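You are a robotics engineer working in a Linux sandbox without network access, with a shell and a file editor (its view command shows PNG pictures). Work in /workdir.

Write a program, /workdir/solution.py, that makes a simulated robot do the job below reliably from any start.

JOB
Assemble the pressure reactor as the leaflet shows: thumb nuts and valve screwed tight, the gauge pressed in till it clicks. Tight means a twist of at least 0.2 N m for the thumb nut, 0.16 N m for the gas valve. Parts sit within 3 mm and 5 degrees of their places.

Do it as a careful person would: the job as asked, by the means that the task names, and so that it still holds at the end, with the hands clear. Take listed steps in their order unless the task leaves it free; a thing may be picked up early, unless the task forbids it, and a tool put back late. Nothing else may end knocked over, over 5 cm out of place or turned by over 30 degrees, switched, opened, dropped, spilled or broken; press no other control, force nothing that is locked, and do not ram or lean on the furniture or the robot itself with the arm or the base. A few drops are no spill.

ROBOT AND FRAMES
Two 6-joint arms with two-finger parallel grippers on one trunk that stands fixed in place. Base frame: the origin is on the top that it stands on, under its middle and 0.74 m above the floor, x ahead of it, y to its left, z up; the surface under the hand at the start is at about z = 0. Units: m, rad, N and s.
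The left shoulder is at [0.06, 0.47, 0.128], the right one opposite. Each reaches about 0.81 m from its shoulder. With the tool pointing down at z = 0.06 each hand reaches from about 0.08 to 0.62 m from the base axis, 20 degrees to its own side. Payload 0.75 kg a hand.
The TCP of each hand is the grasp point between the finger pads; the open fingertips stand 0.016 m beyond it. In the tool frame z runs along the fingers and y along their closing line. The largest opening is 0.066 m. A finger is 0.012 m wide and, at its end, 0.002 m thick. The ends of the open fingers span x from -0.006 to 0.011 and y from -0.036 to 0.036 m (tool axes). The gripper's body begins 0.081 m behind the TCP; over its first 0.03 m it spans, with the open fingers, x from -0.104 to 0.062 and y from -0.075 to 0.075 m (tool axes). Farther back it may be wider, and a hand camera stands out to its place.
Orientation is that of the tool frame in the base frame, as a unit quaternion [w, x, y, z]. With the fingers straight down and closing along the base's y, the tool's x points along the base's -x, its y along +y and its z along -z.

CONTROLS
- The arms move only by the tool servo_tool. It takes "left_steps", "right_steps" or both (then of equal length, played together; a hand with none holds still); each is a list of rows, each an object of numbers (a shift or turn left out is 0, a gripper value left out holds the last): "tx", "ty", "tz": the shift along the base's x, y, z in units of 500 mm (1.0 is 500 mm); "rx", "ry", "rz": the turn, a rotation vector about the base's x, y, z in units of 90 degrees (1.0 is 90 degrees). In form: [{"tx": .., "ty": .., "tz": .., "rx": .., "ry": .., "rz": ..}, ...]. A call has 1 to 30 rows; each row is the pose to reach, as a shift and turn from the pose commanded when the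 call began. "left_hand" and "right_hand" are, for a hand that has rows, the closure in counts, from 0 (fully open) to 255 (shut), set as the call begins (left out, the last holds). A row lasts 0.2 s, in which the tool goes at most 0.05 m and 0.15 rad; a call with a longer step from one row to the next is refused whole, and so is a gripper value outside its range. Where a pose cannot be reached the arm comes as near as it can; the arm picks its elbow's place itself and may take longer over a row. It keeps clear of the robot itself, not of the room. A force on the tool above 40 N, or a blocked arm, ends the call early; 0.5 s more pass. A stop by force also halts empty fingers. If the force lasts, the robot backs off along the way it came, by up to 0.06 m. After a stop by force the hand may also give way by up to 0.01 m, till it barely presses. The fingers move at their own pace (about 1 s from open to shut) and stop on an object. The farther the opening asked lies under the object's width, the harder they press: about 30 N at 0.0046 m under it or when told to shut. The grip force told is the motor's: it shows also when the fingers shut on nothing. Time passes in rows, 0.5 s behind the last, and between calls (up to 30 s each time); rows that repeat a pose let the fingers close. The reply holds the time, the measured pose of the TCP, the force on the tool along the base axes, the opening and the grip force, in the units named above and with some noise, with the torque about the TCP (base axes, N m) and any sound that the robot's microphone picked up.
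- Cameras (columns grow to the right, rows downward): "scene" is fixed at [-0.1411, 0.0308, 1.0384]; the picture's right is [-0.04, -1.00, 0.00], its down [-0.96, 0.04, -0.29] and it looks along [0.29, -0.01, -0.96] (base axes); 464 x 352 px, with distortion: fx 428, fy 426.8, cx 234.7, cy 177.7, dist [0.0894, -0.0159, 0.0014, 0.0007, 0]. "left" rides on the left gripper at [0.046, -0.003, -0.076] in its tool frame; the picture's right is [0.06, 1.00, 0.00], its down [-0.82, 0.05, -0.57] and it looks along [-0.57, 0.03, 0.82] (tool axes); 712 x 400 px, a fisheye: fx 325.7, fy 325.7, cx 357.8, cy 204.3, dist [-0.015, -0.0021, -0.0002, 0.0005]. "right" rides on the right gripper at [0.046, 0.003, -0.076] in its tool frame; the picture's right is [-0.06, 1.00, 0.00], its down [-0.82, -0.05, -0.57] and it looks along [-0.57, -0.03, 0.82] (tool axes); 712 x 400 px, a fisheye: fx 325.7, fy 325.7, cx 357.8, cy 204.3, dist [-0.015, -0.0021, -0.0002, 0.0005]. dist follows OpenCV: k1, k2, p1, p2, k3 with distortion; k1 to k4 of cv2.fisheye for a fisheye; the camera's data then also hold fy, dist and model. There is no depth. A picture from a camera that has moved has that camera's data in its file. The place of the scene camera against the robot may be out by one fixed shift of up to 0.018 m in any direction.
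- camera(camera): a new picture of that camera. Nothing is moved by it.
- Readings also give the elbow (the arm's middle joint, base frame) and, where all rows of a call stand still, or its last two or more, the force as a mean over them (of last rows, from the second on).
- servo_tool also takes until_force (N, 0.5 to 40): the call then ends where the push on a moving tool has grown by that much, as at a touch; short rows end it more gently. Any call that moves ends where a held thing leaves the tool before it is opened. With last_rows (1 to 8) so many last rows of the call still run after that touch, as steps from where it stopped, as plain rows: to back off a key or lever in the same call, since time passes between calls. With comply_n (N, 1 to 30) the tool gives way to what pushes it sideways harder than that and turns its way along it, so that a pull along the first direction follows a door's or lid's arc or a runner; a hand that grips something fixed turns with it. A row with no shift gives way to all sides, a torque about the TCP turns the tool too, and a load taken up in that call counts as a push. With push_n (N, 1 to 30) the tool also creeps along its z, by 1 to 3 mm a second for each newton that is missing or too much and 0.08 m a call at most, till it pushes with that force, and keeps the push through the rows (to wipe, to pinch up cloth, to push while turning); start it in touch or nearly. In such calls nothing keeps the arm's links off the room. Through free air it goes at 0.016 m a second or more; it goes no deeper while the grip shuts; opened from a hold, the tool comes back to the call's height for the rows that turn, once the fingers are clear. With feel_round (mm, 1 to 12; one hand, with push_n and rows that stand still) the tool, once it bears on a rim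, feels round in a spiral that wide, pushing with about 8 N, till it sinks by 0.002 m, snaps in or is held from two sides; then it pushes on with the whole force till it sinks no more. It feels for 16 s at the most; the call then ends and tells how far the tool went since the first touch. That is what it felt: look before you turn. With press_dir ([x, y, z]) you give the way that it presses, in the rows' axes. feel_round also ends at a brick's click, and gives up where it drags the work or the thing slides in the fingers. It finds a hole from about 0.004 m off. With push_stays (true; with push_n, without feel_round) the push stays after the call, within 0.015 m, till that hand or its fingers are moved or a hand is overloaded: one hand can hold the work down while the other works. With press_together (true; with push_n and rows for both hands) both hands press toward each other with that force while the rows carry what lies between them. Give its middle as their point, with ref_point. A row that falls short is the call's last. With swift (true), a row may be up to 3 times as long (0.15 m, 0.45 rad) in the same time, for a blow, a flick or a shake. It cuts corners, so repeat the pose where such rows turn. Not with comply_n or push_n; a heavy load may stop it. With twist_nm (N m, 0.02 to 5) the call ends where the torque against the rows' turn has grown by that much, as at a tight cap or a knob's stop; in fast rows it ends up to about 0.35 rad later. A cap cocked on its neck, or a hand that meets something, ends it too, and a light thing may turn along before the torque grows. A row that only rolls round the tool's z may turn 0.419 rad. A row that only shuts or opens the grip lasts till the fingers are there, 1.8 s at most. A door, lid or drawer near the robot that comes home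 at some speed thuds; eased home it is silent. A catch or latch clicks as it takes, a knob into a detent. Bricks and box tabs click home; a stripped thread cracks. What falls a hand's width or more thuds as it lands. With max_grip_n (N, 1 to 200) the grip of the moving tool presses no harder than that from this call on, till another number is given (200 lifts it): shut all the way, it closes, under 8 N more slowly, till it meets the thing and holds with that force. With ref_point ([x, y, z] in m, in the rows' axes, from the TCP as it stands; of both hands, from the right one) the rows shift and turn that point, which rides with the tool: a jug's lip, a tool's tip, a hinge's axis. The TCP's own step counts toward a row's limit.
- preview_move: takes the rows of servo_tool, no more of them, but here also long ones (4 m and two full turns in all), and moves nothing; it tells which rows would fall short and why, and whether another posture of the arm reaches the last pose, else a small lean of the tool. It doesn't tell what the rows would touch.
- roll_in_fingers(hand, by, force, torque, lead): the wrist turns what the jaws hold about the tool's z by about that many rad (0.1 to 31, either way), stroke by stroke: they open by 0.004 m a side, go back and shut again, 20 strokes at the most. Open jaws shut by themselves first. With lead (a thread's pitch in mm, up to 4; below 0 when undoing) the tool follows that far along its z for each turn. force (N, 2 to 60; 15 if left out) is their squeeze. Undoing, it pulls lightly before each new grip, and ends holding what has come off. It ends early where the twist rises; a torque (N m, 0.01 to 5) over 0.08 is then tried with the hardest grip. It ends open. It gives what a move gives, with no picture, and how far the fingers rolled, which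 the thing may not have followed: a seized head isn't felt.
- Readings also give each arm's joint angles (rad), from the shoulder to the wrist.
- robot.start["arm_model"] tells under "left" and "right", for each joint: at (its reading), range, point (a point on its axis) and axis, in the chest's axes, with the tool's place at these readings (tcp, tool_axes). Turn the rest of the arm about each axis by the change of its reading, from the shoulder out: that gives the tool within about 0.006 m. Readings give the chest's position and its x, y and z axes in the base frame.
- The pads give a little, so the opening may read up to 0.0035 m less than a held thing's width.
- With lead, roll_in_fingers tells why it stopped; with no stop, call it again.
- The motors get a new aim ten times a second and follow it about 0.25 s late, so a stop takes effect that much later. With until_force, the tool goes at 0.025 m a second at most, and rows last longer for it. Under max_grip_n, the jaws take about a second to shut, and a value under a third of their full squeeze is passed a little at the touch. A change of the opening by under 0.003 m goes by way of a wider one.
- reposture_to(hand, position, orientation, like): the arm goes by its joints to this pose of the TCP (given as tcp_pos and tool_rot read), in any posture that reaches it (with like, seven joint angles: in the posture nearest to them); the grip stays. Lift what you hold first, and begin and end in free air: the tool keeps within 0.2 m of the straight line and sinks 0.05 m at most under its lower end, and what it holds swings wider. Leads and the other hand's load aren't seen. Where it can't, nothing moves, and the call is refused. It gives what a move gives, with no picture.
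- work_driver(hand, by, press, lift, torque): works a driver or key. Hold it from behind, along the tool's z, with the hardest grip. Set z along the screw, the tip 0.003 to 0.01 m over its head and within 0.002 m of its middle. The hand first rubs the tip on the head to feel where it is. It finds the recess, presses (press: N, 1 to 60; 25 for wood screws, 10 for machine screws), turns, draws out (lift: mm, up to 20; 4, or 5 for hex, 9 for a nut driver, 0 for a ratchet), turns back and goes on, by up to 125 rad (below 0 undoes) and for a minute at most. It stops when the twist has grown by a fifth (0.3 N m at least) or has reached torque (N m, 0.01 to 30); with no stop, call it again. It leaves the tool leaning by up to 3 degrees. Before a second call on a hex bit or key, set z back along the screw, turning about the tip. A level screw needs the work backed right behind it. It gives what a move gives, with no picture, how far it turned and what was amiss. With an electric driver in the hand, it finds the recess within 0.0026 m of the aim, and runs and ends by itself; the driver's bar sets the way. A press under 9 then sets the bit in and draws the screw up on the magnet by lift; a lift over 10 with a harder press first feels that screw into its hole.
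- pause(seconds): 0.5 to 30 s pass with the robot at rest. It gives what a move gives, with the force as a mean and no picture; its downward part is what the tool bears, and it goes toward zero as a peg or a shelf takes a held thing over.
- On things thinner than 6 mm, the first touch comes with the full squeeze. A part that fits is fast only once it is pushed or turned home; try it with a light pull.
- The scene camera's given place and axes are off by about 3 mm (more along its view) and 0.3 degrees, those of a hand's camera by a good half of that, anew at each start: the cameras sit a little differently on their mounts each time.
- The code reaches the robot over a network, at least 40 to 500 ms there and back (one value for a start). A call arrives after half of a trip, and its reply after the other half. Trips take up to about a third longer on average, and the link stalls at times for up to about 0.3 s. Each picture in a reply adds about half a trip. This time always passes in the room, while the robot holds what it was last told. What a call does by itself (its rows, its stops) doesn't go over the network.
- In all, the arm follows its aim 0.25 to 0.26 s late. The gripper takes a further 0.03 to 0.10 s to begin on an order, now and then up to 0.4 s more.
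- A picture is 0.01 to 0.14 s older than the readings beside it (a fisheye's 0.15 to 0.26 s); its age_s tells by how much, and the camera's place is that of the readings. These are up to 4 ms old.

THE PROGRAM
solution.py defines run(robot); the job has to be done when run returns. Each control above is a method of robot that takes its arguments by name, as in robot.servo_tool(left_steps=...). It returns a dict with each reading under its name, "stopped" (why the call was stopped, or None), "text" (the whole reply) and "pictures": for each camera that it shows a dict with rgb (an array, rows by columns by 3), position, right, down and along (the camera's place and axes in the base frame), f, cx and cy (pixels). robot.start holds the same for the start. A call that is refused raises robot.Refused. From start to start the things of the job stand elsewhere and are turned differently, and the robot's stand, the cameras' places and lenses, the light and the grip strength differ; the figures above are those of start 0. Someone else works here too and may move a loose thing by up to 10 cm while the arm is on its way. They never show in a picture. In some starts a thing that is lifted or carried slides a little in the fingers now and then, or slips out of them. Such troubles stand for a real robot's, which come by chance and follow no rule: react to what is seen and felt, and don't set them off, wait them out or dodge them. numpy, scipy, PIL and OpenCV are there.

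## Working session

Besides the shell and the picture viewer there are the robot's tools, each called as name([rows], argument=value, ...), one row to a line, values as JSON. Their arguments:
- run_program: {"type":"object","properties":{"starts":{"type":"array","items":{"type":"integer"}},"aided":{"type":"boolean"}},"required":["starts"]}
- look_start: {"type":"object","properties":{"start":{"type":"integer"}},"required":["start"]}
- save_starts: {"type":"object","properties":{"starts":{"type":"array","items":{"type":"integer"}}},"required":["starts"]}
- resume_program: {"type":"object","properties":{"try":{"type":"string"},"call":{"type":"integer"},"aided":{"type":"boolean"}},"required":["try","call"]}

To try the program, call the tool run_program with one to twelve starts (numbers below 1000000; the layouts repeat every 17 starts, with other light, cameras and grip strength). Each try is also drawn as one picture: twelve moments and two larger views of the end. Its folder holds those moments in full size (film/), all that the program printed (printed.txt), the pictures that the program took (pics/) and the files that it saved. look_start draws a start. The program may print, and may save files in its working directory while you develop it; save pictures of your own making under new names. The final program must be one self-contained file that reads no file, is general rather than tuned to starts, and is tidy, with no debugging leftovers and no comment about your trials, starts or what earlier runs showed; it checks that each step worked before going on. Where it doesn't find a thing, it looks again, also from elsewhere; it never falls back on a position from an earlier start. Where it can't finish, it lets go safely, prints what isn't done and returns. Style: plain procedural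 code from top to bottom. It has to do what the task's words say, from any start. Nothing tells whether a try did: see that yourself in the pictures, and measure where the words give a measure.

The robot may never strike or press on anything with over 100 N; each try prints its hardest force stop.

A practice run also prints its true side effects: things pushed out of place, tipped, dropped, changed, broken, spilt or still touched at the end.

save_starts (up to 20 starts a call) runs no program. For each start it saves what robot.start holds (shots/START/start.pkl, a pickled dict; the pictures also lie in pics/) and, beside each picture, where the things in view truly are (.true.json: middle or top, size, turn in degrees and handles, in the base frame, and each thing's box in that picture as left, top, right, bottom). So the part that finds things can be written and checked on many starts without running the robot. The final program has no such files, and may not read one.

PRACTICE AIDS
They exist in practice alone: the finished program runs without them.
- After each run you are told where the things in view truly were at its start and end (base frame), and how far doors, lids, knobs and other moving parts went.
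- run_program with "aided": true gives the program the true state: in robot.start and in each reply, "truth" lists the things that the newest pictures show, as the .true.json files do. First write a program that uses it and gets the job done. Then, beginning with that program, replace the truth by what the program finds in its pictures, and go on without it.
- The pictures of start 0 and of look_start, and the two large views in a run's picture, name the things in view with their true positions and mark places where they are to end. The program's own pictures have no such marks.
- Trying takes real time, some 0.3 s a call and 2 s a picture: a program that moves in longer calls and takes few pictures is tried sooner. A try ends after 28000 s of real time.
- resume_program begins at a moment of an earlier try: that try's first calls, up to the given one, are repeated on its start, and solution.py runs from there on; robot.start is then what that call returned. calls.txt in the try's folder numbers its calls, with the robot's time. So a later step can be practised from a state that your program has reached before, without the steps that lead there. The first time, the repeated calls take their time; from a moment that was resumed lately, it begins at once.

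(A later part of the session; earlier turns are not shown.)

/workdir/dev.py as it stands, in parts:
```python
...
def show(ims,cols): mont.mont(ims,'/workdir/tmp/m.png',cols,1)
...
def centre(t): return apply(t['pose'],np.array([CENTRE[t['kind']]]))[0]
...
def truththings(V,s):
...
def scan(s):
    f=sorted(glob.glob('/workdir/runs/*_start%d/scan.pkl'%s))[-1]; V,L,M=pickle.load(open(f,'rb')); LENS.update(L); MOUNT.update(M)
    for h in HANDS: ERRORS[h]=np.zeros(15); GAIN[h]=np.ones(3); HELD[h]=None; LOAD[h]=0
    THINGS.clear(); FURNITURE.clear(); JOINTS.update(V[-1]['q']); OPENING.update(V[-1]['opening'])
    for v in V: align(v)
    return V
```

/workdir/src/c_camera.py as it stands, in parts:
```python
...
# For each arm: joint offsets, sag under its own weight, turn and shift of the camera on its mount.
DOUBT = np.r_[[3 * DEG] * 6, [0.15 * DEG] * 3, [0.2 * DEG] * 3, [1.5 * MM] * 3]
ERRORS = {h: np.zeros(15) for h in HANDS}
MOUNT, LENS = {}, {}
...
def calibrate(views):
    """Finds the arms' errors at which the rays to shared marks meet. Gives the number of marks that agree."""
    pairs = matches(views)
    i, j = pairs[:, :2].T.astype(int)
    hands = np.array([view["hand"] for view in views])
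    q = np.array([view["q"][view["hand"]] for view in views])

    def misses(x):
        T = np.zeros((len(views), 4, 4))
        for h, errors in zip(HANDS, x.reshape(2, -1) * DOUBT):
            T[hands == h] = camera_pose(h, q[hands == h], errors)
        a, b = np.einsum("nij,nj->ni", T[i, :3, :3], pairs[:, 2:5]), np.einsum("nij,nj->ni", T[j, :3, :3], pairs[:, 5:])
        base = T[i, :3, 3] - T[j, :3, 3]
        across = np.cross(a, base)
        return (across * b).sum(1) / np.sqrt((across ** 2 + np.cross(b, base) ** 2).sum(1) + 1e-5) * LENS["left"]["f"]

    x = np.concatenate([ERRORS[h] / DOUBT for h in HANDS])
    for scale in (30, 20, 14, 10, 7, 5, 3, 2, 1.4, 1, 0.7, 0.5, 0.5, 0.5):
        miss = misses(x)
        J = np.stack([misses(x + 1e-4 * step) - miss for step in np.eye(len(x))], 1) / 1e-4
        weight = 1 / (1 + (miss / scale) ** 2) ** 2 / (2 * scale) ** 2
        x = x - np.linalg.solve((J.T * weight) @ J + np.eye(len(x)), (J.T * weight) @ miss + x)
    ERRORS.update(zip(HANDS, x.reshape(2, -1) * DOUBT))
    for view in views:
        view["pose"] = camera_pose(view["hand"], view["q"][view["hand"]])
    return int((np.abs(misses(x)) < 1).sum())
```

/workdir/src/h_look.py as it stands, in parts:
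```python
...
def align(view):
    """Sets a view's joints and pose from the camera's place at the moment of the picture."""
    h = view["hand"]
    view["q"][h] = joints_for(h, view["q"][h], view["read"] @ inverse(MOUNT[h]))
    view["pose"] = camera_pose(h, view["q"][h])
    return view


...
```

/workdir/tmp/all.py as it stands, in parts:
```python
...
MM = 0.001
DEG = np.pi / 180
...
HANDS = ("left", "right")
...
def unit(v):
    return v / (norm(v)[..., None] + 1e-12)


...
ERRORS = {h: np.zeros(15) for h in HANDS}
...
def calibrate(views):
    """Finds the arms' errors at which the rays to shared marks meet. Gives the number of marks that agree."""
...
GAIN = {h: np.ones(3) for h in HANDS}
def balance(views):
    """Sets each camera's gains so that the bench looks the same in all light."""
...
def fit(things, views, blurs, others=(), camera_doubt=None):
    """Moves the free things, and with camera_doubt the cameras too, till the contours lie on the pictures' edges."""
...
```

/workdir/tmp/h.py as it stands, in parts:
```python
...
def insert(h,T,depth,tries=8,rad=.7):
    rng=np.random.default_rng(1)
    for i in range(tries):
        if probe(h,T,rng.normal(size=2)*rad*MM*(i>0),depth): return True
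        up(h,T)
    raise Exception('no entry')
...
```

run_program(starts=[111,112,113,114,115,116,117,118,119,122], aided=true)

```text
start 111: the program ran to its end; ended at 87 s after 45 calls; force stops 0; side effects: none; picture: runs/030_start111/film.png
truly, at the start (base frame, m): white liner middle [0.479, 0.374, 0.046], turned -167.0 degrees; liner lid middle [0.067, 0.311, 0.008], turned 95.0 degrees; red gasket middle [0.156, 0.133, 0.029], turned -79.0 degrees; reactor head middle [0.264, 0.154, 0.041], turned -79.0 degrees; thumb nut middle [0.043, -0.164, 0.016], turned -116.0 degrees; thumb nut middle [0.409, -0.16, 0.016], turned -78.0 degrees; thumb nut middle [0.309, -0.228, 0.013], turned -84.0 degrees; thumb nut middle [0.109, -0.169, 0.028], turned 75.0 degrees; gas valve middle [0.021, -0.249, 0.013], turned 103.0 degrees; pressure gauge middle [0.228, -0.315, 0.038], turned 10.0 degrees; parts board middle [0.219, 0.146, 0.016], turned -79.0 degrees; parts board middle [0.176, -0.194, 0.012], turned -84.0 degrees; leaflet middle [0.534, -0.09, 0.133], turned -90.0 degrees; green sample tube middle [0.309, -0.515, 0.101], turned -90.0 degrees; yellow sample tube middle [0.257, -0.515, 0.101], turned -90.0 degrees; red sample tube middle [0.361, -0.515, 0.101], turned -90.0 degrees
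truly, at the end (base frame, m): white liner middle [0.479, 0.374, 0.046], turned -167.0 degrees; liner lid middle [0.067, 0.311, 0.008], turned 95.0 degrees; red gasket middle [0.156, 0.133, 0.029], turned -79.0 degrees; reactor head middle [0.264, 0.154, 0.041], turned -79.0 degrees; thumb nut middle [0.043, -0.164, 0.016], turned -116.0 degrees; thumb nut middle [0.409, -0.16, 0.016], turned -78.0 degrees; thumb nut middle [0.309, -0.228, 0.013], turned -84.0 degrees; thumb nut middle [0.109, -0.169, 0.028], turned 75.0 degrees; gas valve middle [0.021, -0.249, 0.013], turned 103.0 degrees; pressure gauge middle [0.228, -0.315, 0.038], turned 10.0 degrees; yellow sample tube middle [0.257, -0.515, 0.101], turned -90.0 degrees; parts board middle [0.176, -0.194, 0.012], turned -84.0 degrees; green sample tube middle [0.309, -0.515, 0.101], turned -90.0 degrees; parts board middle [0.219, 0.146, 0.016], turned -79.0 degrees; red sample tube middle [0.361, -0.515, 0.101], turned -90.0 degrees; blue sample tube middle [0.413, -0.515, 0.101], turned -90.0 degrees

start 112: the program ran to its end; ended at 96 s after 45 calls; force stops 0; side effects: none; picture: runs/030_start112/film.png
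truly, at the start (base frame, m): white liner middle [0.371, 0.047, 0.046], turned -99.0 degrees; liner lid middle [0.131, 0.321, 0.008], turned 113.0 degrees; red gasket middle [0.1, 0.155, 0.029], turned -100.0 degrees; reactor head middle [0.208, 0.136, 0.041], turned -100.0 degrees; thumb nut middle [0.308, -0.136, 0.016], turned 45.0 degrees; thumb nut middle [0.231, -0.304, 0.028], turned 63.0 degrees; thumb nut middle [0.258, 0.014, 0.016], turned -91.0 degrees; thumb nut middle [0.394, -0.086, 0.016], turned -49.0 degrees; gas valve middle [0.237, -0.179, 0.03], turned -83.0 degrees; pressure gauge middle [0.33, -0.361, 0.038], turned 98.0 degrees; leaflet middle [0.534, -0.14, 0.133], turned -90.0 degrees; parts board middle [0.164, 0.144, 0.016], turned -100.0 degrees; parts board middle [0.131, -0.237, 0.012], turned -99.0 degrees; green sample tube middle [0.309, -0.565, 0.101], turned -90.0 degrees; red sample tube middle [0.361, -0.565, 0.101], turned -90.0 degrees
truly, at the end (base frame, m): white liner middle [0.371, 0.047, 0.046], turned -99.0 degrees; liner lid middle [0.131, 0.321, 0.008], turned 113.0 degrees; red gasket middle [0.1, 0.155, 0.029], turned -100.0 degrees; reactor head middle [0.208, 0.136, 0.041], turned -100.0 degrees; thumb nut middle [0.308, -0.136, 0.016], turned 45.0 degrees; thumb nut middle [0.231, -0.304, 0.028], turned 63.0 degrees; thumb nut middle [0.258, 0.014, 0.016], turned -91.0 degrees; thumb nut middle [0.394, -0.086, 0.016], turned -49.0 degrees; gas valve middle [0.237, -0.179, 0.03], turned -83.0 degrees; pressure gauge middle [0.33, -0.361, 0.038], turned 98.0 degrees; parts board middle [0.131, -0.237, 0.012], turned -99.0 degrees; parts board middle [0.164, 0.144, 0.016], turned -100.0 degrees; yellow sample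 tube middle [0.257, -0.565, 0.101], turned -90.0 degrees; green sample tube middle [0.309, -0.565, 0.101], turned -90.0 degrees; red sample tube middle [0.361, -0.565, 0.101], turned -90.0 degrees; blue sample tube middle [0.413, -0.565, 0.101], turned -90.0 degrees

start 113: the program ran to its end; ended at 80 s after 45 calls; force stops 0; side effects: none; picture: runs/030_start113/film.png
truly, at the start (base frame, m): white liner middle [0.331, 0.109, 0.046], turned -81.0 degrees; liner lid middle [0.079, 0.063, 0.008], turned 64.0 degrees; red gasket middle [0.205, 0.296, 0.029], turned -101.0 degrees; reactor head middle [0.312, 0.274, 0.041], turned -101.0 degrees; thumb nut middle [0.167, -0.273, 0.016], turned -163.0 degrees; thumb nut middle [0.063, -0.226, 0.013], turned 88.0 degrees; thumb nut middle [0.073, -0.113, 0.016], turned -119.0 degrees; thumb nut middle [0.309, -0.044, 0.012], turned 75.0 degrees; gas valve middle [0.237, -0.202, 0.042], turned -73.0 degrees; pressure gauge middle [0.077, -0.042, 0.038], turned 70.0 degrees; parts board middle [0.193, -0.171, 0.012], turned -92.0 degrees; leaflet middle [0.473, -0.046, 0.133], turned -90.0 degrees; parts board middle [0.268, 0.283, 0.016], turned -101.0 degrees; green sample tube middle [0.259, -0.465, 0.101], turned -90.0 degrees; yellow sample tube middle [0.207, -0.465, 0.101], turned -90.0 degrees; red sample tube middle [0.311, -0.465, 0.101], turned -90.0 degrees
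truly, at the end (base frame, m): white liner middle [0.331, 0.109, 0.046], turned -81.0 degrees; liner lid middle [0.079, 0.063, 0.008], turned 64.0 degrees; red gasket middle [0.205, 0.296, 0.029], turned -101.0 degrees; reactor head middle [0.312, 0.274, 0.041], turned -101.0 degrees; thumb nut middle [0.167, -0.273, 0.016], turned -163.0 degrees; thumb nut middle [0.063, -0.226, 0.013], turned 88.0 degrees; thumb nut middle [0.073, -0.113, 0.016], turned -119.0 degrees; thumb nut middle [0.309, -0.044, 0.012], turned 75.0 degrees; gas valve middle [0.237, -0.202, 0.042], turned -73.0 degrees; pressure gauge middle [0.077, -0.042, 0.038], turned 70.0 degrees; yellow sample tube middle [0.207, -0.465, 0.101], turned -90.0 degrees; green sample tube middle [0.259, -0.465, 0.101], turned -90.0 degrees; red sample tube middle [0.311, -0.465, 0.101], turned -90.0 degrees; parts board middle [0.268, 0.283, 0.016], turned -101.0 degrees; parts board middle [0.193, -0.171, 0.012], turned -92.0 degrees; blue sample tube middle [0.363, -0.465, 0.101], turned -90.0 degrees

start 114: the program ran to its end; ended at 82 s after 45 calls; force stops 0; side effects: none; picture: runs/030_start114/film.png
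truly, at the start (base frame, m): white liner middle [0.204, 0.322, 0.046], turned 60.0 degrees; liner lid middle [0.295, 0.303, 0.008], turned -131.0 degrees; red gasket middle [0.111, 0.176, 0.029], turned -85.0 degrees; reactor head middle [0.221, 0.185, 0.041], turned -85.0 degrees; thumb nut middle [0.233, -0.317, 0.016], turned 178.0 degrees; thumb nut middle [0.351, -0.202, 0.016], turned -121.0 degrees; thumb nut middle [0.318, -0.054, 0.016], turned -25.0 degrees; thumb nut middle [0.309, -0.118, 0.016], turned -88.0 degrees; gas valve middle [0.046, -0.084, 0.03], turned 68.0 degrees; pressure gauge middle [0.296, 0.129, 0.022], turned 125.0 degrees; leaflet middle [0.484, -0.09, 0.133], turned -90.0 degrees; parts board middle [0.176, 0.182, 0.016], turned -85.0 degrees; parts board middle [0.2, -0.235, 0.012], turned -95.0 degrees
truly, at the end (base frame, m): white liner middle [0.204, 0.322, 0.046], turned 60.0 degrees; liner lid middle [0.295, 0.303, 0.008], turned -131.0 degrees; red gasket middle [0.111, 0.176, 0.029], turned -85.0 degrees; reactor head middle [0.221, 0.185, 0.041], turned -85.0 degrees; thumb nut middle [0.233, -0.317, 0.016], turned 178.0 degrees; thumb nut middle [0.351, -0.202, 0.016], turned -121.0 degrees; thumb nut middle [0.318, -0.054, 0.016], turned -25.0 degrees; thumb nut middle [0.309, -0.118, 0.016], turned -88.0 degrees; gas valve middle [0.046, -0.084, 0.03], turned 68.0 degrees; yellow sample tube middle [0.207, -0.515, 0.101], turned -92.0 degrees; parts board middle [0.2, -0.235, 0.012], turned -95.0 degrees; green sample tube middle [0.259, -0.515, 0.101], turned -90.0 degrees; parts board middle [0.176, 0.182, 0.016], turned -85.0 degrees; red sample tube middle [0.311, -0.515, 0.101], turned -90.0 degrees; blue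 sample tube middle [0.363, -0.515, 0.101], turned -90.0 degrees; tube holder middle [0.285, -0.515, 0.026], turned -90.0 degrees

start 115: the program ran to its end; ended at 104 s after 45 calls; force stops 0; side effects: none; picture: runs/030_start115/film.png
truly, at the start (base frame, m): white liner middle [0.507, 0.19, 0.046], turned -171.0 degrees; liner lid middle [0.3, 0.355, 0.008], turned 93.0 degrees; red gasket middle [0.253, 0.158, 0.029], turned -95.0 degrees; reactor head middle [0.363, 0.148, 0.041], turned -95.0 degrees; thumb nut middle [0.197, 0.013, 0.016], turned -49.0 degrees; thumb nut middle [0.315, 0.033, 0.016], turned -130.0 degrees; thumb nut middle [0.363, 0.037, 0.016], turned -49.0 degrees; thumb nut middle [0.412, -0.041, 0.016], turned 45.0 degrees; gas valve middle [0.176, -0.169, 0.042], turned 87.0 degrees; pressure gauge middle [0.443, -0.138, 0.038], turned -154.0 degrees; parts board middle [0.318, 0.152, 0.016], turned -95.0 degrees; parts board middle [0.171, -0.238, 0.012], turned -114.0 degrees; leaflet middle [0.584, -0.14, 0.133], turned -90.0 degrees
truly, at the end (base frame, m): white liner middle [0.507, 0.19, 0.046], turned -171.0 degrees; liner lid middle [0.3, 0.355, 0.008], turned 93.0 degrees; red gasket middle [0.253, 0.158, 0.029], turned -95.0 degrees; reactor head middle [0.363, 0.148, 0.041], turned -95.0 degrees; thumb nut middle [0.197, 0.013, 0.016], turned -49.0 degrees; thumb nut middle [0.315, 0.033, 0.016], turned -130.0 degrees; thumb nut middle [0.363, 0.037, 0.016], turned -49.0 degrees; thumb nut middle [0.412, -0.041, 0.016], turned 45.0 degrees; gas valve middle [0.176, -0.169, 0.042], turned 87.0 degrees; pressure gauge middle [0.443, -0.138, 0.038], turned -154.0 degrees; parts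 board middle [0.171, -0.238, 0.012], turned -114.0 degrees; parts board middle [0.318, 0.152, 0.016], turned -95.0 degrees; yellow sample tube middle [0.307, -0.565, 0.101], turned -90.0 degrees; green sample tube middle [0.359, -0.565, 0.101], turned -90.0 degrees; red sample tube middle [0.411, -0.565, 0.101], turned -90.0 degrees; tube holder middle [0.385, -0.565, 0.026], turned -90.0 degrees

start 116: the program ran to its end; ended at 84 s after 45 calls; force stops 0; side effects: none; picture: runs/030_start116/film.png
truly, at the start (base frame, m): white liner middle [0.218, 0.326, 0.046], turned -33.0 degrees; liner lid middle [0.392, 0.235, 0.008], turned 104.0 degrees; red gasket middle [0.125, 0.186, 0.029], turned -105.0 degrees; reactor head middle [0.231, 0.158, 0.041], turned -105.0 degrees; thumb nut middle [0.25, -0.235, 0.028], turned 24.0 degrees; thumb nut middle [0.197, -0.369, 0.016], turned 137.0 degrees; thumb nut middle [0.142, -0.162, 0.016], turned 142.0 degrees; thumb nut middle [0.356, -0.143, 0.016], turned -176.0 degrees; gas valve middle [0.145, 0.031, 0.03], turned -74.0 degrees; pressure gauge middle [0.019, -0.338, 0.031], turned 152.0 degrees; parts board middle [0.188, 0.169, 0.016], turned -105.0 degrees; leaflet middle [0.484, -0.14, 0.133], turned -90.0 degrees; parts board middle [0.209, -0.265, 0.012], turned -91.0 degrees
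truly, at the end (base frame, m): white liner middle [0.218, 0.326, 0.046], turned -33.0 degrees; liner lid middle [0.392, 0.235, 0.008], turned 104.0 degrees; red gasket middle [0.125, 0.186, 0.029], turned -105.0 degrees; reactor head middle [0.231, 0.158, 0.041], turned -105.0 degrees; thumb nut middle [0.25, -0.235, 0.028], turned 24.0 degrees; thumb nut middle [0.197, -0.369, 0.016], turned 137.0 degrees; thumb nut middle [0.142, -0.162, 0.016], turned 142.0 degrees; thumb nut middle [0.356, -0.143, 0.016], turned -176.0 degrees; gas valve middle [0.145, 0.031, 0.03], turned -74.0 degrees; pressure gauge middle [0.019, -0.338, 0.031], turned 152.0 degrees; parts board middle [0.209, -0.265, 0.012], turned -91.0 degrees; parts board middle [0.188, 0.169, 0.016], turned -105.0 degrees; yellow sample tube middle [0.207, -0.565, 0.101], turned -90.0 degrees; green sample tube middle [0.259, -0.565, 0.101], turned -90.0 degrees; red sample tube middle [0.311, -0.565, 0.101], turned -90.0 degrees; blue sample tube middle [0.363, -0.565, 0.101], turned -90.0 degrees

start 117: the program ran to its end; ended at 80 s after 45 calls; force stops 0; side effects: none; picture: runs/030_start117/film.png
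truly, at the start (base frame, m): white liner middle [0.51, 0.324, 0.046], turned 79.0 degrees; liner lid middle [0.504, 0.217, 0.008], turned 148.0 degrees; red gasket middle [0.224, 0.189, 0.029], turned -98.0 degrees; reactor head middle [0.333, 0.175, 0.041], turned -97.0 degrees; thumb nut middle [0.338, -0.303, 0.016], turned -111.0 degrees; thumb nut middle [0.385, -0.124, 0.016], turned -164.0 degrees; thumb nut middle [0.154, -0.038, 0.013], turned 17.0 degrees; thumb nut middle [0.387, -0.262, 0.028], turned -155.0 degrees; gas valve middle [0.17, -0.278, 0.03], turned -141.0 degrees; pressure gauge middle [0.274, 0.082, 0.011], turned -96.0 degrees; parts board middle [0.315, -0.21, 0.012], turned -90.0 degrees; parts board middle [0.289, 0.18, 0.016], turned -98.0 degrees; leaflet middle [0.555, -0.147, 0.133], turned -89.0 degrees; yellow sample tube middle [0.307, -0.515, 0.101], turned -90.0 degrees; green sample tube middle [0.359, -0.515, 0.101], turned -90.0 degrees; red sample tube middle [0.411, -0.515, 0.101], turned -90.0 degrees
truly, at the end (base frame, m): white liner middle [0.51, 0.324, 0.046], turned 79.0 degrees; liner lid middle [0.504, 0.217, 0.008], turned 148.0 degrees; red gasket middle [0.224, 0.189, 0.029], turned -98.0 degrees; reactor head middle [0.333, 0.175, 0.041], turned -97.0 degrees; thumb nut middle [0.338, -0.303, 0.016], turned -111.0 degrees; thumb nut middle [0.385, -0.124, 0.016], turned -164.0 degrees; thumb nut middle [0.154, -0.038, 0.013], turned 17.0 degrees; thumb nut middle [0.387, -0.262, 0.028], turned -155.0 degrees; gas valve middle [0.17, -0.278, 0.03], turned -141.0 degrees; pressure gauge middle [0.274, 0.082, 0.011], turned -96.0 degrees; yellow sample tube middle [0.307, -0.515, 0.101], turned -90.0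 degrees; parts board middle [0.289, 0.18, 0.016], turned -98.0 degrees; green sample tube middle [0.359, -0.515, 0.101], turned -90.0 degrees; parts board middle [0.315, -0.21, 0.012], turned -90.0 degrees; red sample tube middle [0.411, -0.515, 0.101], turned -90.0 degrees; blue sample tube middle [0.463, -0.515, 0.101], turned -90.0 degrees

start 118: the program ran to its end; ended at 88 s after 45 calls; force stops 0; side effects: none; picture: runs/030_start118/film.png
truly, at the start (base frame, m): white liner middle [0.312, 0.311, 0.046], turned -107.0 degrees; liner lid middle [0.033, 0.333, 0.008], turned -86.0 degrees; red gasket middle [0.058, 0.189, 0.029], turned -86.0 degrees; reactor head middle [0.168, 0.197, 0.041], turned -86.0 degrees; thumb nut middle [0.157, 0.081, 0.016], turned 94.0 degrees; thumb nut middle [0.196, -0.239, 0.028], turned 65.0 degrees; thumb nut middle [0.058, -0.202, 0.016], turned 22.0 degrees; thumb nut middle [0.041, -0.078, 0.016], turned 175.0 degrees; gas valve middle [0.096, -0.053, 0.03], turned -13.0 degrees; pressure gauge middle [0.039, -0.243, 0.011], turned -117.0 degrees; blue sample tube middle [0.363, -0.515, 0.101], turned -90.0 degrees; red sample tube middle [0.311, -0.515, 0.101], turned -90.0 degrees; green sample tube middle [0.259, -0.515, 0.101], turned -90.0 degrees; yellow sample tube middle [0.207, -0.515, 0.101], turned -90.0 degrees; tube holder middle [0.285, -0.515, 0.026], turned -90.0 degrees; parts board middle [0.123, 0.194, 0.016], turned -86.0 degrees
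truly, at the end (base frame, m): white liner middle [0.312, 0.311, 0.046], turned -107.0 degrees; liner lid middle [0.033, 0.333, 0.008], turned -86.0 degrees; red gasket middle [0.058, 0.189, 0.029], turned -86.0 degrees; reactor head middle [0.168, 0.197, 0.041], turned -86.0 degrees; thumb nut middle [0.157, 0.081, 0.016], turned 94.0 degrees; thumb nut middle [0.196, -0.239, 0.028], turned 65.0 degrees; thumb nut middle [0.058, -0.202, 0.016], turned 22.0 degrees; thumb nut middle [0.041, -0.078, 0.016], turned 175.0 degrees; gas valve middle [0.096, -0.053, 0.03], turned -13.0 degrees; pressure gauge middle [0.039, -0.243, 0.011], turned -117.0 degrees; yellow sample tube middle [0.207, -0.515, 0.101], turned -90.0 degrees; green sample tube middle [0.259, -0.515, 0.101], turned -90.0 degrees; parts board middle [0.241, -0.238, 0.012], turned -120.0 degrees; parts board middle [0.123, 0.194, 0.016], turned -86.0 degrees; red sample tube middle [0.311, -0.515, 0.101], turned -90.0 degrees; blue sample tube middle [0.363, -0.515, 0.101], turned -90.0 degrees

start 119: the program ran to its end; ended at 86 s after 45 calls; force stops 0; side effects: none; picture: runs/030_start119/film.png
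truly, at the start (base frame, m): white liner middle [0.181, 0.331, 0.046], turned 105.0 degrees; liner lid middle [0.477, 0.231, 0.008], turned 62.0 degrees; red gasket middle [0.142, 0.156, 0.029], turned -86.0 degrees; reactor head middle [0.252, 0.164, 0.041], turned -86.0 degrees; thumb nut middle [0.086, -0.203, 0.016], turned -143.0 degrees; thumb nut middle [0.208, -0.339, 0.016], turned -116.0 degrees; thumb nut middle [0.147, 0.04, 0.016], turned 89.0 degrees; thumb nut middle [0.268, 0.029, 0.016], turned 34.0 degrees; gas valve middle [0.119, -0.143, 0.03], turned 107.0 degrees; pressure gauge middle [0.177, -0.368, 0.019], turned -23.0 degrees; leaflet middle [0.475, -0.202, 0.133], turned -88.0 degrees; parts board middle [0.207, 0.16, 0.016], turned -86.0 degrees; parts board middle [0.215, -0.26, 0.012], turned -90.0 degrees
truly, at the end (base frame, m): white liner middle [0.181, 0.331, 0.046], turned 105.0 degrees; liner lid middle [0.477, 0.231, 0.008], turned 62.0 degrees; red gasket middle [0.142, 0.156, 0.029], turned -86.0 degrees; reactor head middle [0.252, 0.164, 0.041], turned -86.0 degrees; thumb nut middle [0.086, -0.203, 0.016], turned -143.0 degrees; thumb nut middle [0.208, -0.339, 0.016], turned -116.0 degrees; thumb nut middle [0.147, 0.04, 0.016], turned 89.0 degrees; thumb nut middle [0.268, 0.029, 0.016], turned 34.0 degrees; gas valve middle [0.119, -0.143, 0.03], turned 107.0 degrees; pressure gauge middle [0.177, -0.368, 0.019], turned -23.0 degrees; parts board middle [0.215, -0.26, 0.012], turned -90.0 degrees; parts board middle [0.207, 0.16, 0.016], turned -86.0 degrees; yellow sample tube middle [0.207, -0.565, 0.101], turned -90.0 degrees; green sample tube middle [0.259, -0.565, 0.101], turned -90.0 degrees; red sample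 tube middle [0.311, -0.565, 0.101], turned -90.0 degrees; blue sample tube middle [0.363, -0.565, 0.101], turned -90.0 degrees

start 122: the program ran to its end; ended at 88 s after 45 calls; force stops 0; side effects: none; picture: runs/030_start122/film.png
truly, at the start (base frame, m): white liner middle [0.225, 0.3, 0.046], turned -64.0 degrees; liner lid middle [0.454, 0.258, 0.008], turned -37.0 degrees; red gasket middle [0.25, 0.14, 0.029], turned -90.0 degrees; reactor head middle [0.36, 0.14, 0.041], turned -90.0 degrees; thumb nut middle [0.22, 0.043, 0.016], turned 39.0 degrees; thumb nut middle [0.29, -0.361, 0.028], turned 62.0 degrees; thumb nut middle [0.141, -0.126, 0.016], turned 29.0 degrees; thumb nut middle [0.455, -0.332, 0.016], turned -164.0 degrees; gas valve middle [0.125, -0.211, 0.02], turned 146.0 degrees; pressure gauge middle [0.385, -0.247, 0.038], turned 22.0 degrees; parts board middle [0.315, 0.14, 0.016], turned -90.0 degrees; leaflet middle [0.584, -0.14, 0.133], turned -90.0 degrees; parts board middle [0.249, -0.28, 0.012], turned -114.0 degrees
truly, at the end (base frame, m): white liner middle [0.225, 0.3, 0.046], turned -64.0 degrees; liner lid middle [0.454, 0.258, 0.008], turned -37.0 degrees; red gasket middle [0.25, 0.14, 0.029], turned -90.0 degrees; reactor head middle [0.36, 0.14, 0.041], turned -90.0 degrees; thumb nut middle [0.22, 0.043, 0.016], turned 39.0 degrees; thumb nut middle [0.29, -0.361, 0.028], turned 62.0 degrees; thumb nut middle [0.141, -0.126, 0.016], turned 29.0 degrees; thumb nut middle [0.455, -0.332, 0.016], turned -164.0 degrees; gas valve middle [0.125, -0.211, 0.02], turned 146.0 degrees; pressure gauge middle [0.385, -0.247, 0.038], turned 22.0 degrees; parts board middle [0.249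, -0.28, 0.012], turned -114.0 degrees; yellow sample tube middle [0.307, -0.565, 0.101], turned -90.0 degrees; parts board middle [0.315, 0.14, 0.016], turned -90.0 degrees; green sample tube middle [0.359, -0.565, 0.101], turned -90.0 degrees; red sample tube middle [0.411, -0.565, 0.101], turned -90.0 degrees; blue sample tube middle [0.463, -0.565, 0.101], turned -90.0 degrees
```

```bash
cd /workdir; cat >> dev.py <<'E'
import os
SCANS=list(range(102,120))+[122]
def cal(s):
    V=scan(s); f='/workdir/tmp/c_%d.pkl'%s
    if os.path.exists(f):
        E,G=pickle.load(open(f,'rb')); ERRORS.update(E); GAIN.update(G)
        for v in V: align(v)
    else:
        calibrate(V); balance(V); pickle.dump((ERRORS,GAIN),open(f,'wb'))
    return V
E
cat > tmp/t1.py <<'E'
import sys; sys.path.insert(0,'/workdir')
from dev import *
for s in SCANS[int(sys.argv[1])::2]:
    V=cal(s)
    if s<111: continue
    print(s,*[(ERRORS[h][:6]/DEG).round(1) for h in HANDS])
    T=truththings(V,s); out=[]
    for t in T:
        if t['kind'] in('nut','reactor','liner'):
            t['doubt']=[.02,.02,.1,.005,.005,.005]; fit([t],V,[4,3,2,1.5,1,1],[o for o in T if o is not t])
            out.append('%s %s %.2f'%(t['kind'][:3],((centre(t)-t['true'])*1e3).round().astype(int),t['match']))
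    print('    ',' '.join(out))
E
export OMP_NUM_THREADS=1; python3 tmp/t1.py 0 > tmp/o0 & python3 tmp/t1.py 1 > tmp/o1; wait; cat tmp/o0 tmp/o1
```

```text
112 [ 1.7  0.1  0.2 -2.6 -2.3  1.1] [ 0.3  0.8 -0.6 -2.9  2.  -4.3]
     rea [-1 -3 -2] 0.52 lin [ 0 -2 -2] 0.54 nut [-2 -3 -3] 0.67 nut [-4 -3 -3] 0.74 nut [ 0 -3 -2] 0.63 nut [-1 -4 -3] 0.83
114 [-0.1 -0.1 -0.9  0.8 -0.1  2. ] [-1.  -0.3 -0.2  1.2  0.6 -2.8]
     rea [ 3 -1  3] 0.55 lin [ 5 -1  1] 0.51 nut [-1 -2  1] 0.75 nut [ 1 -3  1] 0.74 nut [ 3 -2  1] 0.71 nut [ 2 -2  1] 0.80
116 [ 1.2  0.8 -0.3 -1.6 -2.2  0.9] [-1.3  0.3  0.1  1.2  1.3  1.6]
     rea [ 1  0 -1] 0.61 lin [ 6  2 -1] 0.55 nut [-1 -1 -2] 0.79 nut [-4  0 -2] 0.86 nut [-1  2 -2] 0.70 nut [ 0 -2 -2] 0.82
118 [ 0.8  0.4 -0.9 -3.   2.2 -0.9] [-0.6 -0.2  0.   1.5  1.1  5.6]
     rea [-2  1  2] 0.55 lin [-3  2  2] 0.67 nut [-2  1  1] 0.80 nut [-2  0  2] 0.73 nut [-3  0  1] 0.76 nut [-3  1  1] 0.64
122 [ 1.   0.5 -0.6 -1.9 -0.1  0.9] [ 0.1  1.  -0.8 -2.1  2.5  0.6]
     rea [-2 -3 -1] 0.62 lin [ 1  0 -1] 0.62 nut [-2 -1 -2] 0.75 nut [-5 -4  0] 0.72 nut [-4 -1 -1] 0.82 nut [-4 -5 -1] 0.79
111 [ 0.4 -0.4 -0.1 -1.3 -1.7 -3.6] [-0.4  0.4 -0.7  0.8 -0.9 -0.6]
     rea [7 1 3] 0.49 lin [7 2 0] 0.64 nut [ 6  1 -2] 0.79 nut [7 1 0] 0.84 nut [ 6  1 -2] 0.78
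113 [-0.5  0.3 -0.6  1.1  1.1 -0.3] [ 0.2  0.5 -0.5 -0.8  0.3 -1.5]
     rea [ 0 -1  0] 0.57 lin [0 0 0] 0.68 nut [ 0 -2  1] 0.76 nut [-1  0  0] 0.76
115 [ 0.7  0.6 -0.4 -3.7  0.8  1.6] [-0.1  0.2 -0.3  2.1 -2.3 -2. ]
     rea [3 5 2] 0.41 lin [ 1  6 -1] 0.64 nut [3 3 0] 0.77 nut [ 3  4 -1] 0.82 nut [3 5 0] 0.78 nut [3 6 0] 0.75
117 [ 0.4 -1.1  0.1 -0.7  1.4 -1.1] [-0.3  0.  -0.3  0.4  3.4 -3.7]
     rea [-7  0  4] 0.38 lin [-7 -2  2] 0.54 nut [-7 -1  6] 0.74 nut [-7  0  4] 0.74 nut [-7 -1  5] 0.64
119 [-1.2 -0.6  0.3  2.8  1.   3.1] [-2.3 -0.4 -0.2  6.7  0.9 -4.5]
     rea [-2  5  2] 0.53 lin [-4  0  0] 0.60 nut [-3  5  1] 0.78 nut [-3  5  0] 0.58 nut [-2  3  3] 0.73 nut [-2  3  4] 0.67
```

```bash
cd /workdir; python3 - <<'E'
s=open('src/c_camera.py').read()
s=s.replace('''DOUBT = np.r_[[3 * DEG] * 6, [0.15 * DEG] * 3, [0.2 * DEG] * 3, [1.5 * MM] * 3]''','''DOUBT = np.r_[np.array([2, 1, 1, 4, 3, 4, 0.15, 0.15, 0.15, 0.2, 0.2, 0.2]) * DEG, [1.5 * MM] * 3]''')
s=s.replace('''    """Finds the arms' errors at which the rays to shared marks meet. Gives the number of marks that agree."""''','''    """Finds the arms' errors at which the rays to shared marks meet, many of them on the bench."""''')
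s=s.replace('''        across = np.cross(a, base)
        return (across * b).sum(1) / np.sqrt((across ** 2 + np.cross(b, base) ** 2).sum(1) + 1e-5) * LENS["left"]["f"]
''','''        across = np.cross(a, base)
        apart = (across * b).sum(1) / np.sqrt((across ** 2 + np.cross(b, base) ** 2).sum(1) + 1e-5)
        on_bench = unit(base - a * T[i, 2, 3:] / np.minimum(a[:, 2:], -0.05))
        above = (np.cross(on_bench, b) * unit(across)).sum(1) / 2
        return np.r_[apart, above] * LENS["left"]["f"]
''')
s=s.replace('''    return int((np.abs(misses(x)) < 1).sum())''','''    return (np.abs(misses(x)) < 1).reshape(2, -1).sum(1)''')
open('src/c_camera.py','w').write(s)
E
cat > tmp/t1.py <<'E'
import sys; sys.path.insert(0,'/workdir')
from dev import *
for s in [111,112,114,115,116,117,118,119,122,102][int(sys.argv[1])::2]:
    V=scan(s); n=calibrate(V); balance(V)
    print(s,n,*[(ERRORS[h][:6]/DEG).round(1) for h in HANDS])
    T=truththings(V,s); out=[]
    for t in T:
        if t['kind'] in('nut','reactor','liner'):
            t['doubt']=[.02,.02,.1,.005,.005,.005]; fit([t],V,[4,3,2,1.5,1,1],[o for o in T if o is not t])
            out.append('%s %s %.2f'%(t['kind'][:3],((centre(t)-t['true'])*1e3).round().astype(int),t['match']))
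    print('    ',' '.join(out))
E
export OMP_NUM_THREADS=1; python3 tmp/t1.py 0 > tmp/o0 & python3 tmp/t1.py 1 > tmp/o1; wait; cat tmp/o0 tmp/o1
```

```text
111 [1175  206] [-0.1  1.7 -0.1 -1.3 -2.3 -3.6] [-0.9  2.  -0.4  0.8 -1.7 -0.5]
     rea [ 8  1 -5] 0.31 lin [ 13   4 -13] 0.45 nut [ 8  2 -1] 0.28 nut [ 11  -1 -15] 0.41 nut [ 8  2 -2] 0.24
114 [781 137] [-0.6  0.9 -0.2  0.8 -1.2  2. ] [-1.5  1.1 -0.2  1.1  0.2 -2.7]
     rea [ 8 -2 -5] 0.40 lin [ 7  0 -6] 0.51 nut [ 1 -3 -6] 0.68 nut [  5  -5 -10] 0.58 nut [  8  -3 -10] 0.66 nut [ 6 -3 -9] 0.68
116 [749 102] [ 0.9  1.   0.2 -1.7 -2.7  1.2] [-1.5  1.2 -0.1  1.2  1.   1.5]
     rea [ 4  1 -7] 0.60 lin [ 6  3 -5] 0.52 nut [ 1  0 -8] 0.68 nut [-2  0 -7] 0.79 nut [ 1  2 -7] 0.69 nut [ 3 -2 -9] 0.76
118 [872 132] [ 0.3  1.2 -0.3 -3.   1.6 -0.9] [-0.8  1.3 -0.   1.5  0.3  5.7]
     rea [ 2  2 -9] 0.46 lin [-1  6 -7] 0.61 nut [  1   2 -10] 0.74 nut [-1  1 -9] 0.60 nut [-1  3 -8] 0.63 nut [ 0  3 -8] 0.52
122 [635 144] [ 0.6  1.5 -0.3 -2.  -0.8  0.7] [-0.5  2.1 -0.5 -2.1  1.8  0.6]
     rea [ 2 -2 -9] 0.42 lin [ 4  1 -9] 0.46 nut [  3  -2 -11] 0.65 nut [-3 -6 -8] 0.59 nut [  0   0 -10] 0.81 nut [  1  -8 -13] 0.46
112 [942 102] [ 0.9  2.1  0.2 -2.8 -3.4  0.9] [-0.9  3.  -0.5 -2.9  0.9 -4.2]
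     rea [ 2  0 -5] 0.19 lin [  8  -3 -10] 0.21 nut [ 2 -4 -8] 0.19 nut [ -1  -5 -14] 0.48 nut [  7  -2 -12] 0.45 nut [  8  -2 -11] 0.22
115 [687 183] [ 0.3  1.9 -0.1 -3.7  0.   1.5] [-0.7  1.8 -0.5  2.1 -2.5 -2.1]
     rea [ 8  2 -4] 0.33 lin [  9   7 -12] 0.60 nut [ 8  1 -8] 0.56 nut [  7   2 -10] 0.64 nut [  8   3 -12] 0.69 nut [  9   3 -11] 0.53
117 [577 133] [ 0.   0.7 -0.1 -0.7  1.3 -1. ] [-0.9  1.7  0.   0.5  2.4 -3.5]
     rea [-3  0 -6] 0.40 lin [-4  0 -8] 0.53 nut [ -3  -3 -10] 0.35 nut [ -1  -2 -13] 0.52 nut [-2 -4 -9] 0.33
119 [490 118] [-1.3  0.5  0.3  2.5  0.6  3.1] [-2.5  0.8 -0.2  6.7  0.6 -4.6]
     rea [-1  4 -3] 0.45 lin [-3  2 -5] 0.39 nut [-2  6 -5] 0.73 nut [-2  5 -5] 0.54 nut [ 0  3 -5] 0.62 nut [ 0  2 -4] 0.69
102 [988 230] [-1.5  0.4  0.2  2.8  1.   3.2] [-2.4  0.7 -0.2  6.6  0.6 -4.9]
     rea [-1  4 -5] 0.47 lin [-2  1 -4] 0.50 nut [-1  5 -4] 0.74 nut [-2  5 -5] 0.46 nut [ 0  3 -4] 0.69 nut [-1  3 -6] 0.71
```

```bash
cd /workdir; python3 - <<'E'
s=open('src/c_camera.py').read()
s=s.replace('''meet, many of them on the bench."""''','''meet. Gives the number of marks that agree."""''')
s=s.replace('''        apart = (across * b).sum(1) / np.sqrt((across ** 2 + np.cross(b, base) ** 2).sum(1) + 1e-5)
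        on_bench = unit(base - a * T[i, 2, 3:] / np.minimum(a[:, 2:], -0.05))
        above = (np.cross(on_bench, b) * unit(across)).sum(1) / 2
        return np.r_[apart, above] * LENS["left"]["f"]
''','''        return (across * b).sum(1) / np.sqrt((across ** 2 + np.cross(b, base) ** 2).sum(1) + 1e-5) * LENS["left"]["f"]
''')
s=s.replace('''(np.abs(misses(x)) < 1).reshape(2, -1).sum(1)''','''int((np.abs(misses(x)) < 1).sum())''')
open('src/c_camera.py','w').write(s)
E
export OMP_NUM_THREADS=1; python3 tmp/t1.py 0 > tmp/o0 & python3 tmp/t1.py 1 > tmp/o1; wait; cat tmp/o0 tmp/o1
python3 - <<'E'
import pickle,glob
for f in sorted(glob.glob('/workdir/runs/0[012]*_start4/log.pkl')):
    L=pickle.load(open(f,'rb')); print(f[14:17],' '.join('%d%s:%s'%(i,e['h'][0],(e.get('tag') or '').split(' ')[-1][:5]) for i,e in enumerate(L))[:260])
E
```

```text
111 1273 [ 0.4 -0.3 -0.1 -1.3 -1.7 -3.6] [-0.4  0.3 -0.5  0.8 -0.9 -0.6]
     rea [7 1 3] 0.49 lin [7 2 0] 0.64 nut [ 6  1 -2] 0.80 nut [7 1 0] 0.84 nut [ 6  1 -2] 0.78
114 840 [-0.1 -0.2 -0.7  0.8 -0.2  2.1] [-1.  -0.2 -0.2  1.2  0.6 -2.8]
     rea [ 3 -1  2] 0.56 lin [ 5 -1  1] 0.52 nut [-1 -1  1] 0.75 nut [ 1 -3  0] 0.75 nut [ 3 -2  1] 0.71 nut [ 2 -2  1] 0.80
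116 772 [ 1.2  0.6 -0.1 -1.6 -2.3  1. ] [-1.2  0.2  0.1  1.2  1.3  1.6]
     rea [ 1  1 -1] 0.61 lin [5 3 0] 0.55 nut [-1  0 -2] 0.79 nut [-4  0 -2] 0.86 nut [-1  2 -2] 0.70 nut [ 0 -2 -2] 0.83
118 960 [ 0.8  0.3 -0.7 -2.9  2.2 -0.9] [-0.5 -0.2  0.   1.6  1.1  5.6]
     rea [-2  1  2] 0.55 lin [-3  2  1] 0.67 nut [-2  2  1] 0.81 nut [-2  0  2] 0.73 nut [-3  0  1] 0.76 nut [-3  1  0] 0.64
122 656 [ 1.1  0.3 -0.4 -1.9 -0.1  0.9] [ 0.1  0.5 -0.4 -2.1  2.4  0.6]
     rea [-3 -3  0] 0.62 lin [ 0  0 -1] 0.62 nut [-2 -1 -1] 0.72 nut [-6 -4  1] 0.71 nut [-4 -2 -1] 0.78 nut [-6 -6  0] 0.79
112 1032 [ 1.7 -0.1  0.2 -2.6 -2.3  1.1] [ 0.4  0.6 -0.5 -2.9  2.  -4.3]
     rea [-1 -2 -1] 0.51 lin [ 0 -2 -1] 0.54 nut [-2 -3 -2] 0.67 nut [-5 -3 -3] 0.72 nut [ 0 -3 -1] 0.63 nut [-1 -3 -2] 0.82
115 718 [ 0.7  0.4 -0.2 -3.7  0.7  1.6] [-0.1  0.1 -0.3  2.1 -2.3 -2. ]
     rea [3 5 2] 0.43 lin [1 7 0] 0.65 nut [3 3 0] 0.77 nut [2 4 0] 0.82 nut [2 5 0] 0.78 nut [3 6 0] 0.76
117 707 [ 0.4 -0.8 -0.1 -0.7  1.5 -1.1] [-0.4  0.1 -0.3  0.4  3.3 -3.8]
     rea [-6  0  3] 0.39 lin [-7 -2  1] 0.54 nut [-7 -1  4] 0.72 nut [-7  0  3] 0.73 nut [-7 -1  4] 0.63
119 538 [-1.2 -0.3  0.1  2.9  1.1  3.1] [-2.3 -0.4 -0.2  6.7  0.9 -4.5]
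     rea [-2  5  2] 0.54 lin [-4  0  0] 0.61 nut [-3  5  1] 0.79 nut [-3  5  0] 0.58 nut [-2  3  3] 0.71 nut [-2  3  4] 0.67
102 997 [-1.3 -0.   0.4  2.9  0.9  3.3] [-2.3  0.2 -0.2  6.6  0.6 -4.9]
     rea [-2  5 -3] 0.50 lin [-2  1 -3] 0.51 nut [-2  5 -3] 0.76 nut [-3  5 -4] 0.50 nut [-1  3 -2] 0.67 nut [-2  2 -3] 0.70
003 0l: 1l: 2l: 3l: 4l: 5l: 6l: 7l: 8l: 9l: 10l: 11l: 12l: 13l: 14l: 15l: 16r: 17r: 18r: 19r: 20r: 21r: 22r: 23r: 24r: 25r: 26r: 27r: 28r: 29r: 30r: 31r:
004 0l:fing 1l:fing 2l:fing 3l:fing 4l:fing 5l:fing 6l:fing 7l:fing 8l:fing
005 0r:react 1r:react 2l:liner 3l:liner 4l:held 5r:side 6l:over 7l:over 8r:side 9r:side 10r:side 11l:in 12l:in 13r:in 14l:lid 15l:lid 16l:held 17r:side 18l:over 19r:side
007 0r:liner 1r:liner 2r:liner 3r:liner 4l:inTraceback (most recent call last):
  File "<stdin>", line 3, in <module>
  File "<stdin>", line 3, in <genexpr>
KeyError: 'h'
```

```bash
cd /workdir; rm -f tmp/c_*.pkl; (export OMP_NUM_THREADS=1; python3 -c "
import sys; sys.path.insert(0,'/workdir')
from dev import *
for s in SCANS: cal(s)" >/dev/null 2>&1 &) ; python3 - <<'E'
import pickle,glob
for f in sorted(glob.glob('/workdir/runs/0[12]*_start4/log.pkl')):
    L=pickle.load(open(f,'rb'))
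    if 'h' in L[0]: print(f[14:17],' '.join('%d%s:%s'%(i,e['h'][0],(e.get('tag') or '').split(' ')[-1][:4]) for i,e in enumerate(L))[:230])
E
```

```text
010 0r: 1r:line 2r:line 3r:line 4r:line 5l:line 6r:line 7r:line 8r:line 9r:line 10r:line
011 0r:line 1r:line 2r:line 3r:line 4l:line
012 0r: 1r:line 2r:line 3r:line 4l:own 5r:line 6r:line 7r:line 8r:line 9r:line 10r:line 11l:own 12r:line 13r:line 14r:line 15r:line 16r:line 17r:line 18l:own 19r:line 20r:line 21r:line 22r:line 23r:line 24r:line 25l:own 26r:line 27r:l
013 0r: 1r:line 2r:line 3r:line 4l:line 5r:line 6r:line 7r:line 8r:line 9r:line
014 0r:line 1r:line 2l:in 3l:in 4l:lid 5l:held 6r:lid 7r: 8r:lid
015 0l:lid 1l:held 2r:lid 3r:lid 4r:lid 5l:lid 6r:lid
016 0r:lid 1r:lid 2l:on 3l:gask 4l:held 5r:gask 6r:gask 7r:gask 8l:gask 9r:gask 10r:gask 11r:gask 12l:on 13l:head 14l:held 15r:head 16r:head 17r:head 18r:head 19l:head 20r:head
017 0r:head 1r:head 2r:head 3l:on
018 0l:nut 1l:held 2r: 3r:nut 4r:nut 5r:nut 6l:nut 7r:nut 8r:nut 9r:nut 10r:nut
019 0r:nut 1r:nut 2l:stud 3r:nut 4r:nut 5r:nut 6r:nut 7r:nut 8l:tigh
020 0r:nut 1l:stud 2r:nut 3r:nut 4r:nut 5r:nut 6r:nut 7r:nut 8r:nut 9r:nut 10r:nut 11r:nut 12r:nut 13r:nut 14r:nut 15r:nut 16r:nut 17r:nut 18r:nut 19r:nut 20l:tigh
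021 0r:nut 1r:nut 2r:nut 3l:t
022 0r: 1r:nut 2r:nut 3r:nut 4r:nut 5r:nut 6r:nut 7r:nut 8r:nut
023 0r: 1l:own 2r:nut 3r:nut 4r:head 5r:nut 6r:head 7r:nut 8r:head
025 0r:
026 0r: 1r:nut 2r:nut 3r:nut 4r:nut 5r:nut 6r:nut 7r:nut 8r:nut 9r:nut 10r:head 11r:nut 12r:nut 13r:nut 14r:nut 15r:nut 16r:head
027 0l: 1r: 2r: 3l:
028 0r:valv 1r:valv 2r:valv
```

```bash
cd /workdir; python3 - <<'E'
import sys; sys.path.insert(0,'/workdir')
from dev import *
def L(r,i): return pickle.load(open('runs/%03d_start4/log.pkl'%r,'rb'))[i]['pic']['rgb'][::-1,::-1,::-1]
def c(r,i,x,y,s): return cv2.resize(L(r,i)[max(0,y-s):y+s,x-s:x+s],(450,450),interpolation=cv2.INTER_CUBIC)
show([c(15,2,356,250,100),c(16,5,356,250,100),c(16,15,356,250,120),c(19,0,356,250,120),c(15,1,356,200,190),c(16,3,356,220,170),c(16,13,356,200,199),c(17,3,356,200,199)],4)
E
```

```text
(no output)
```

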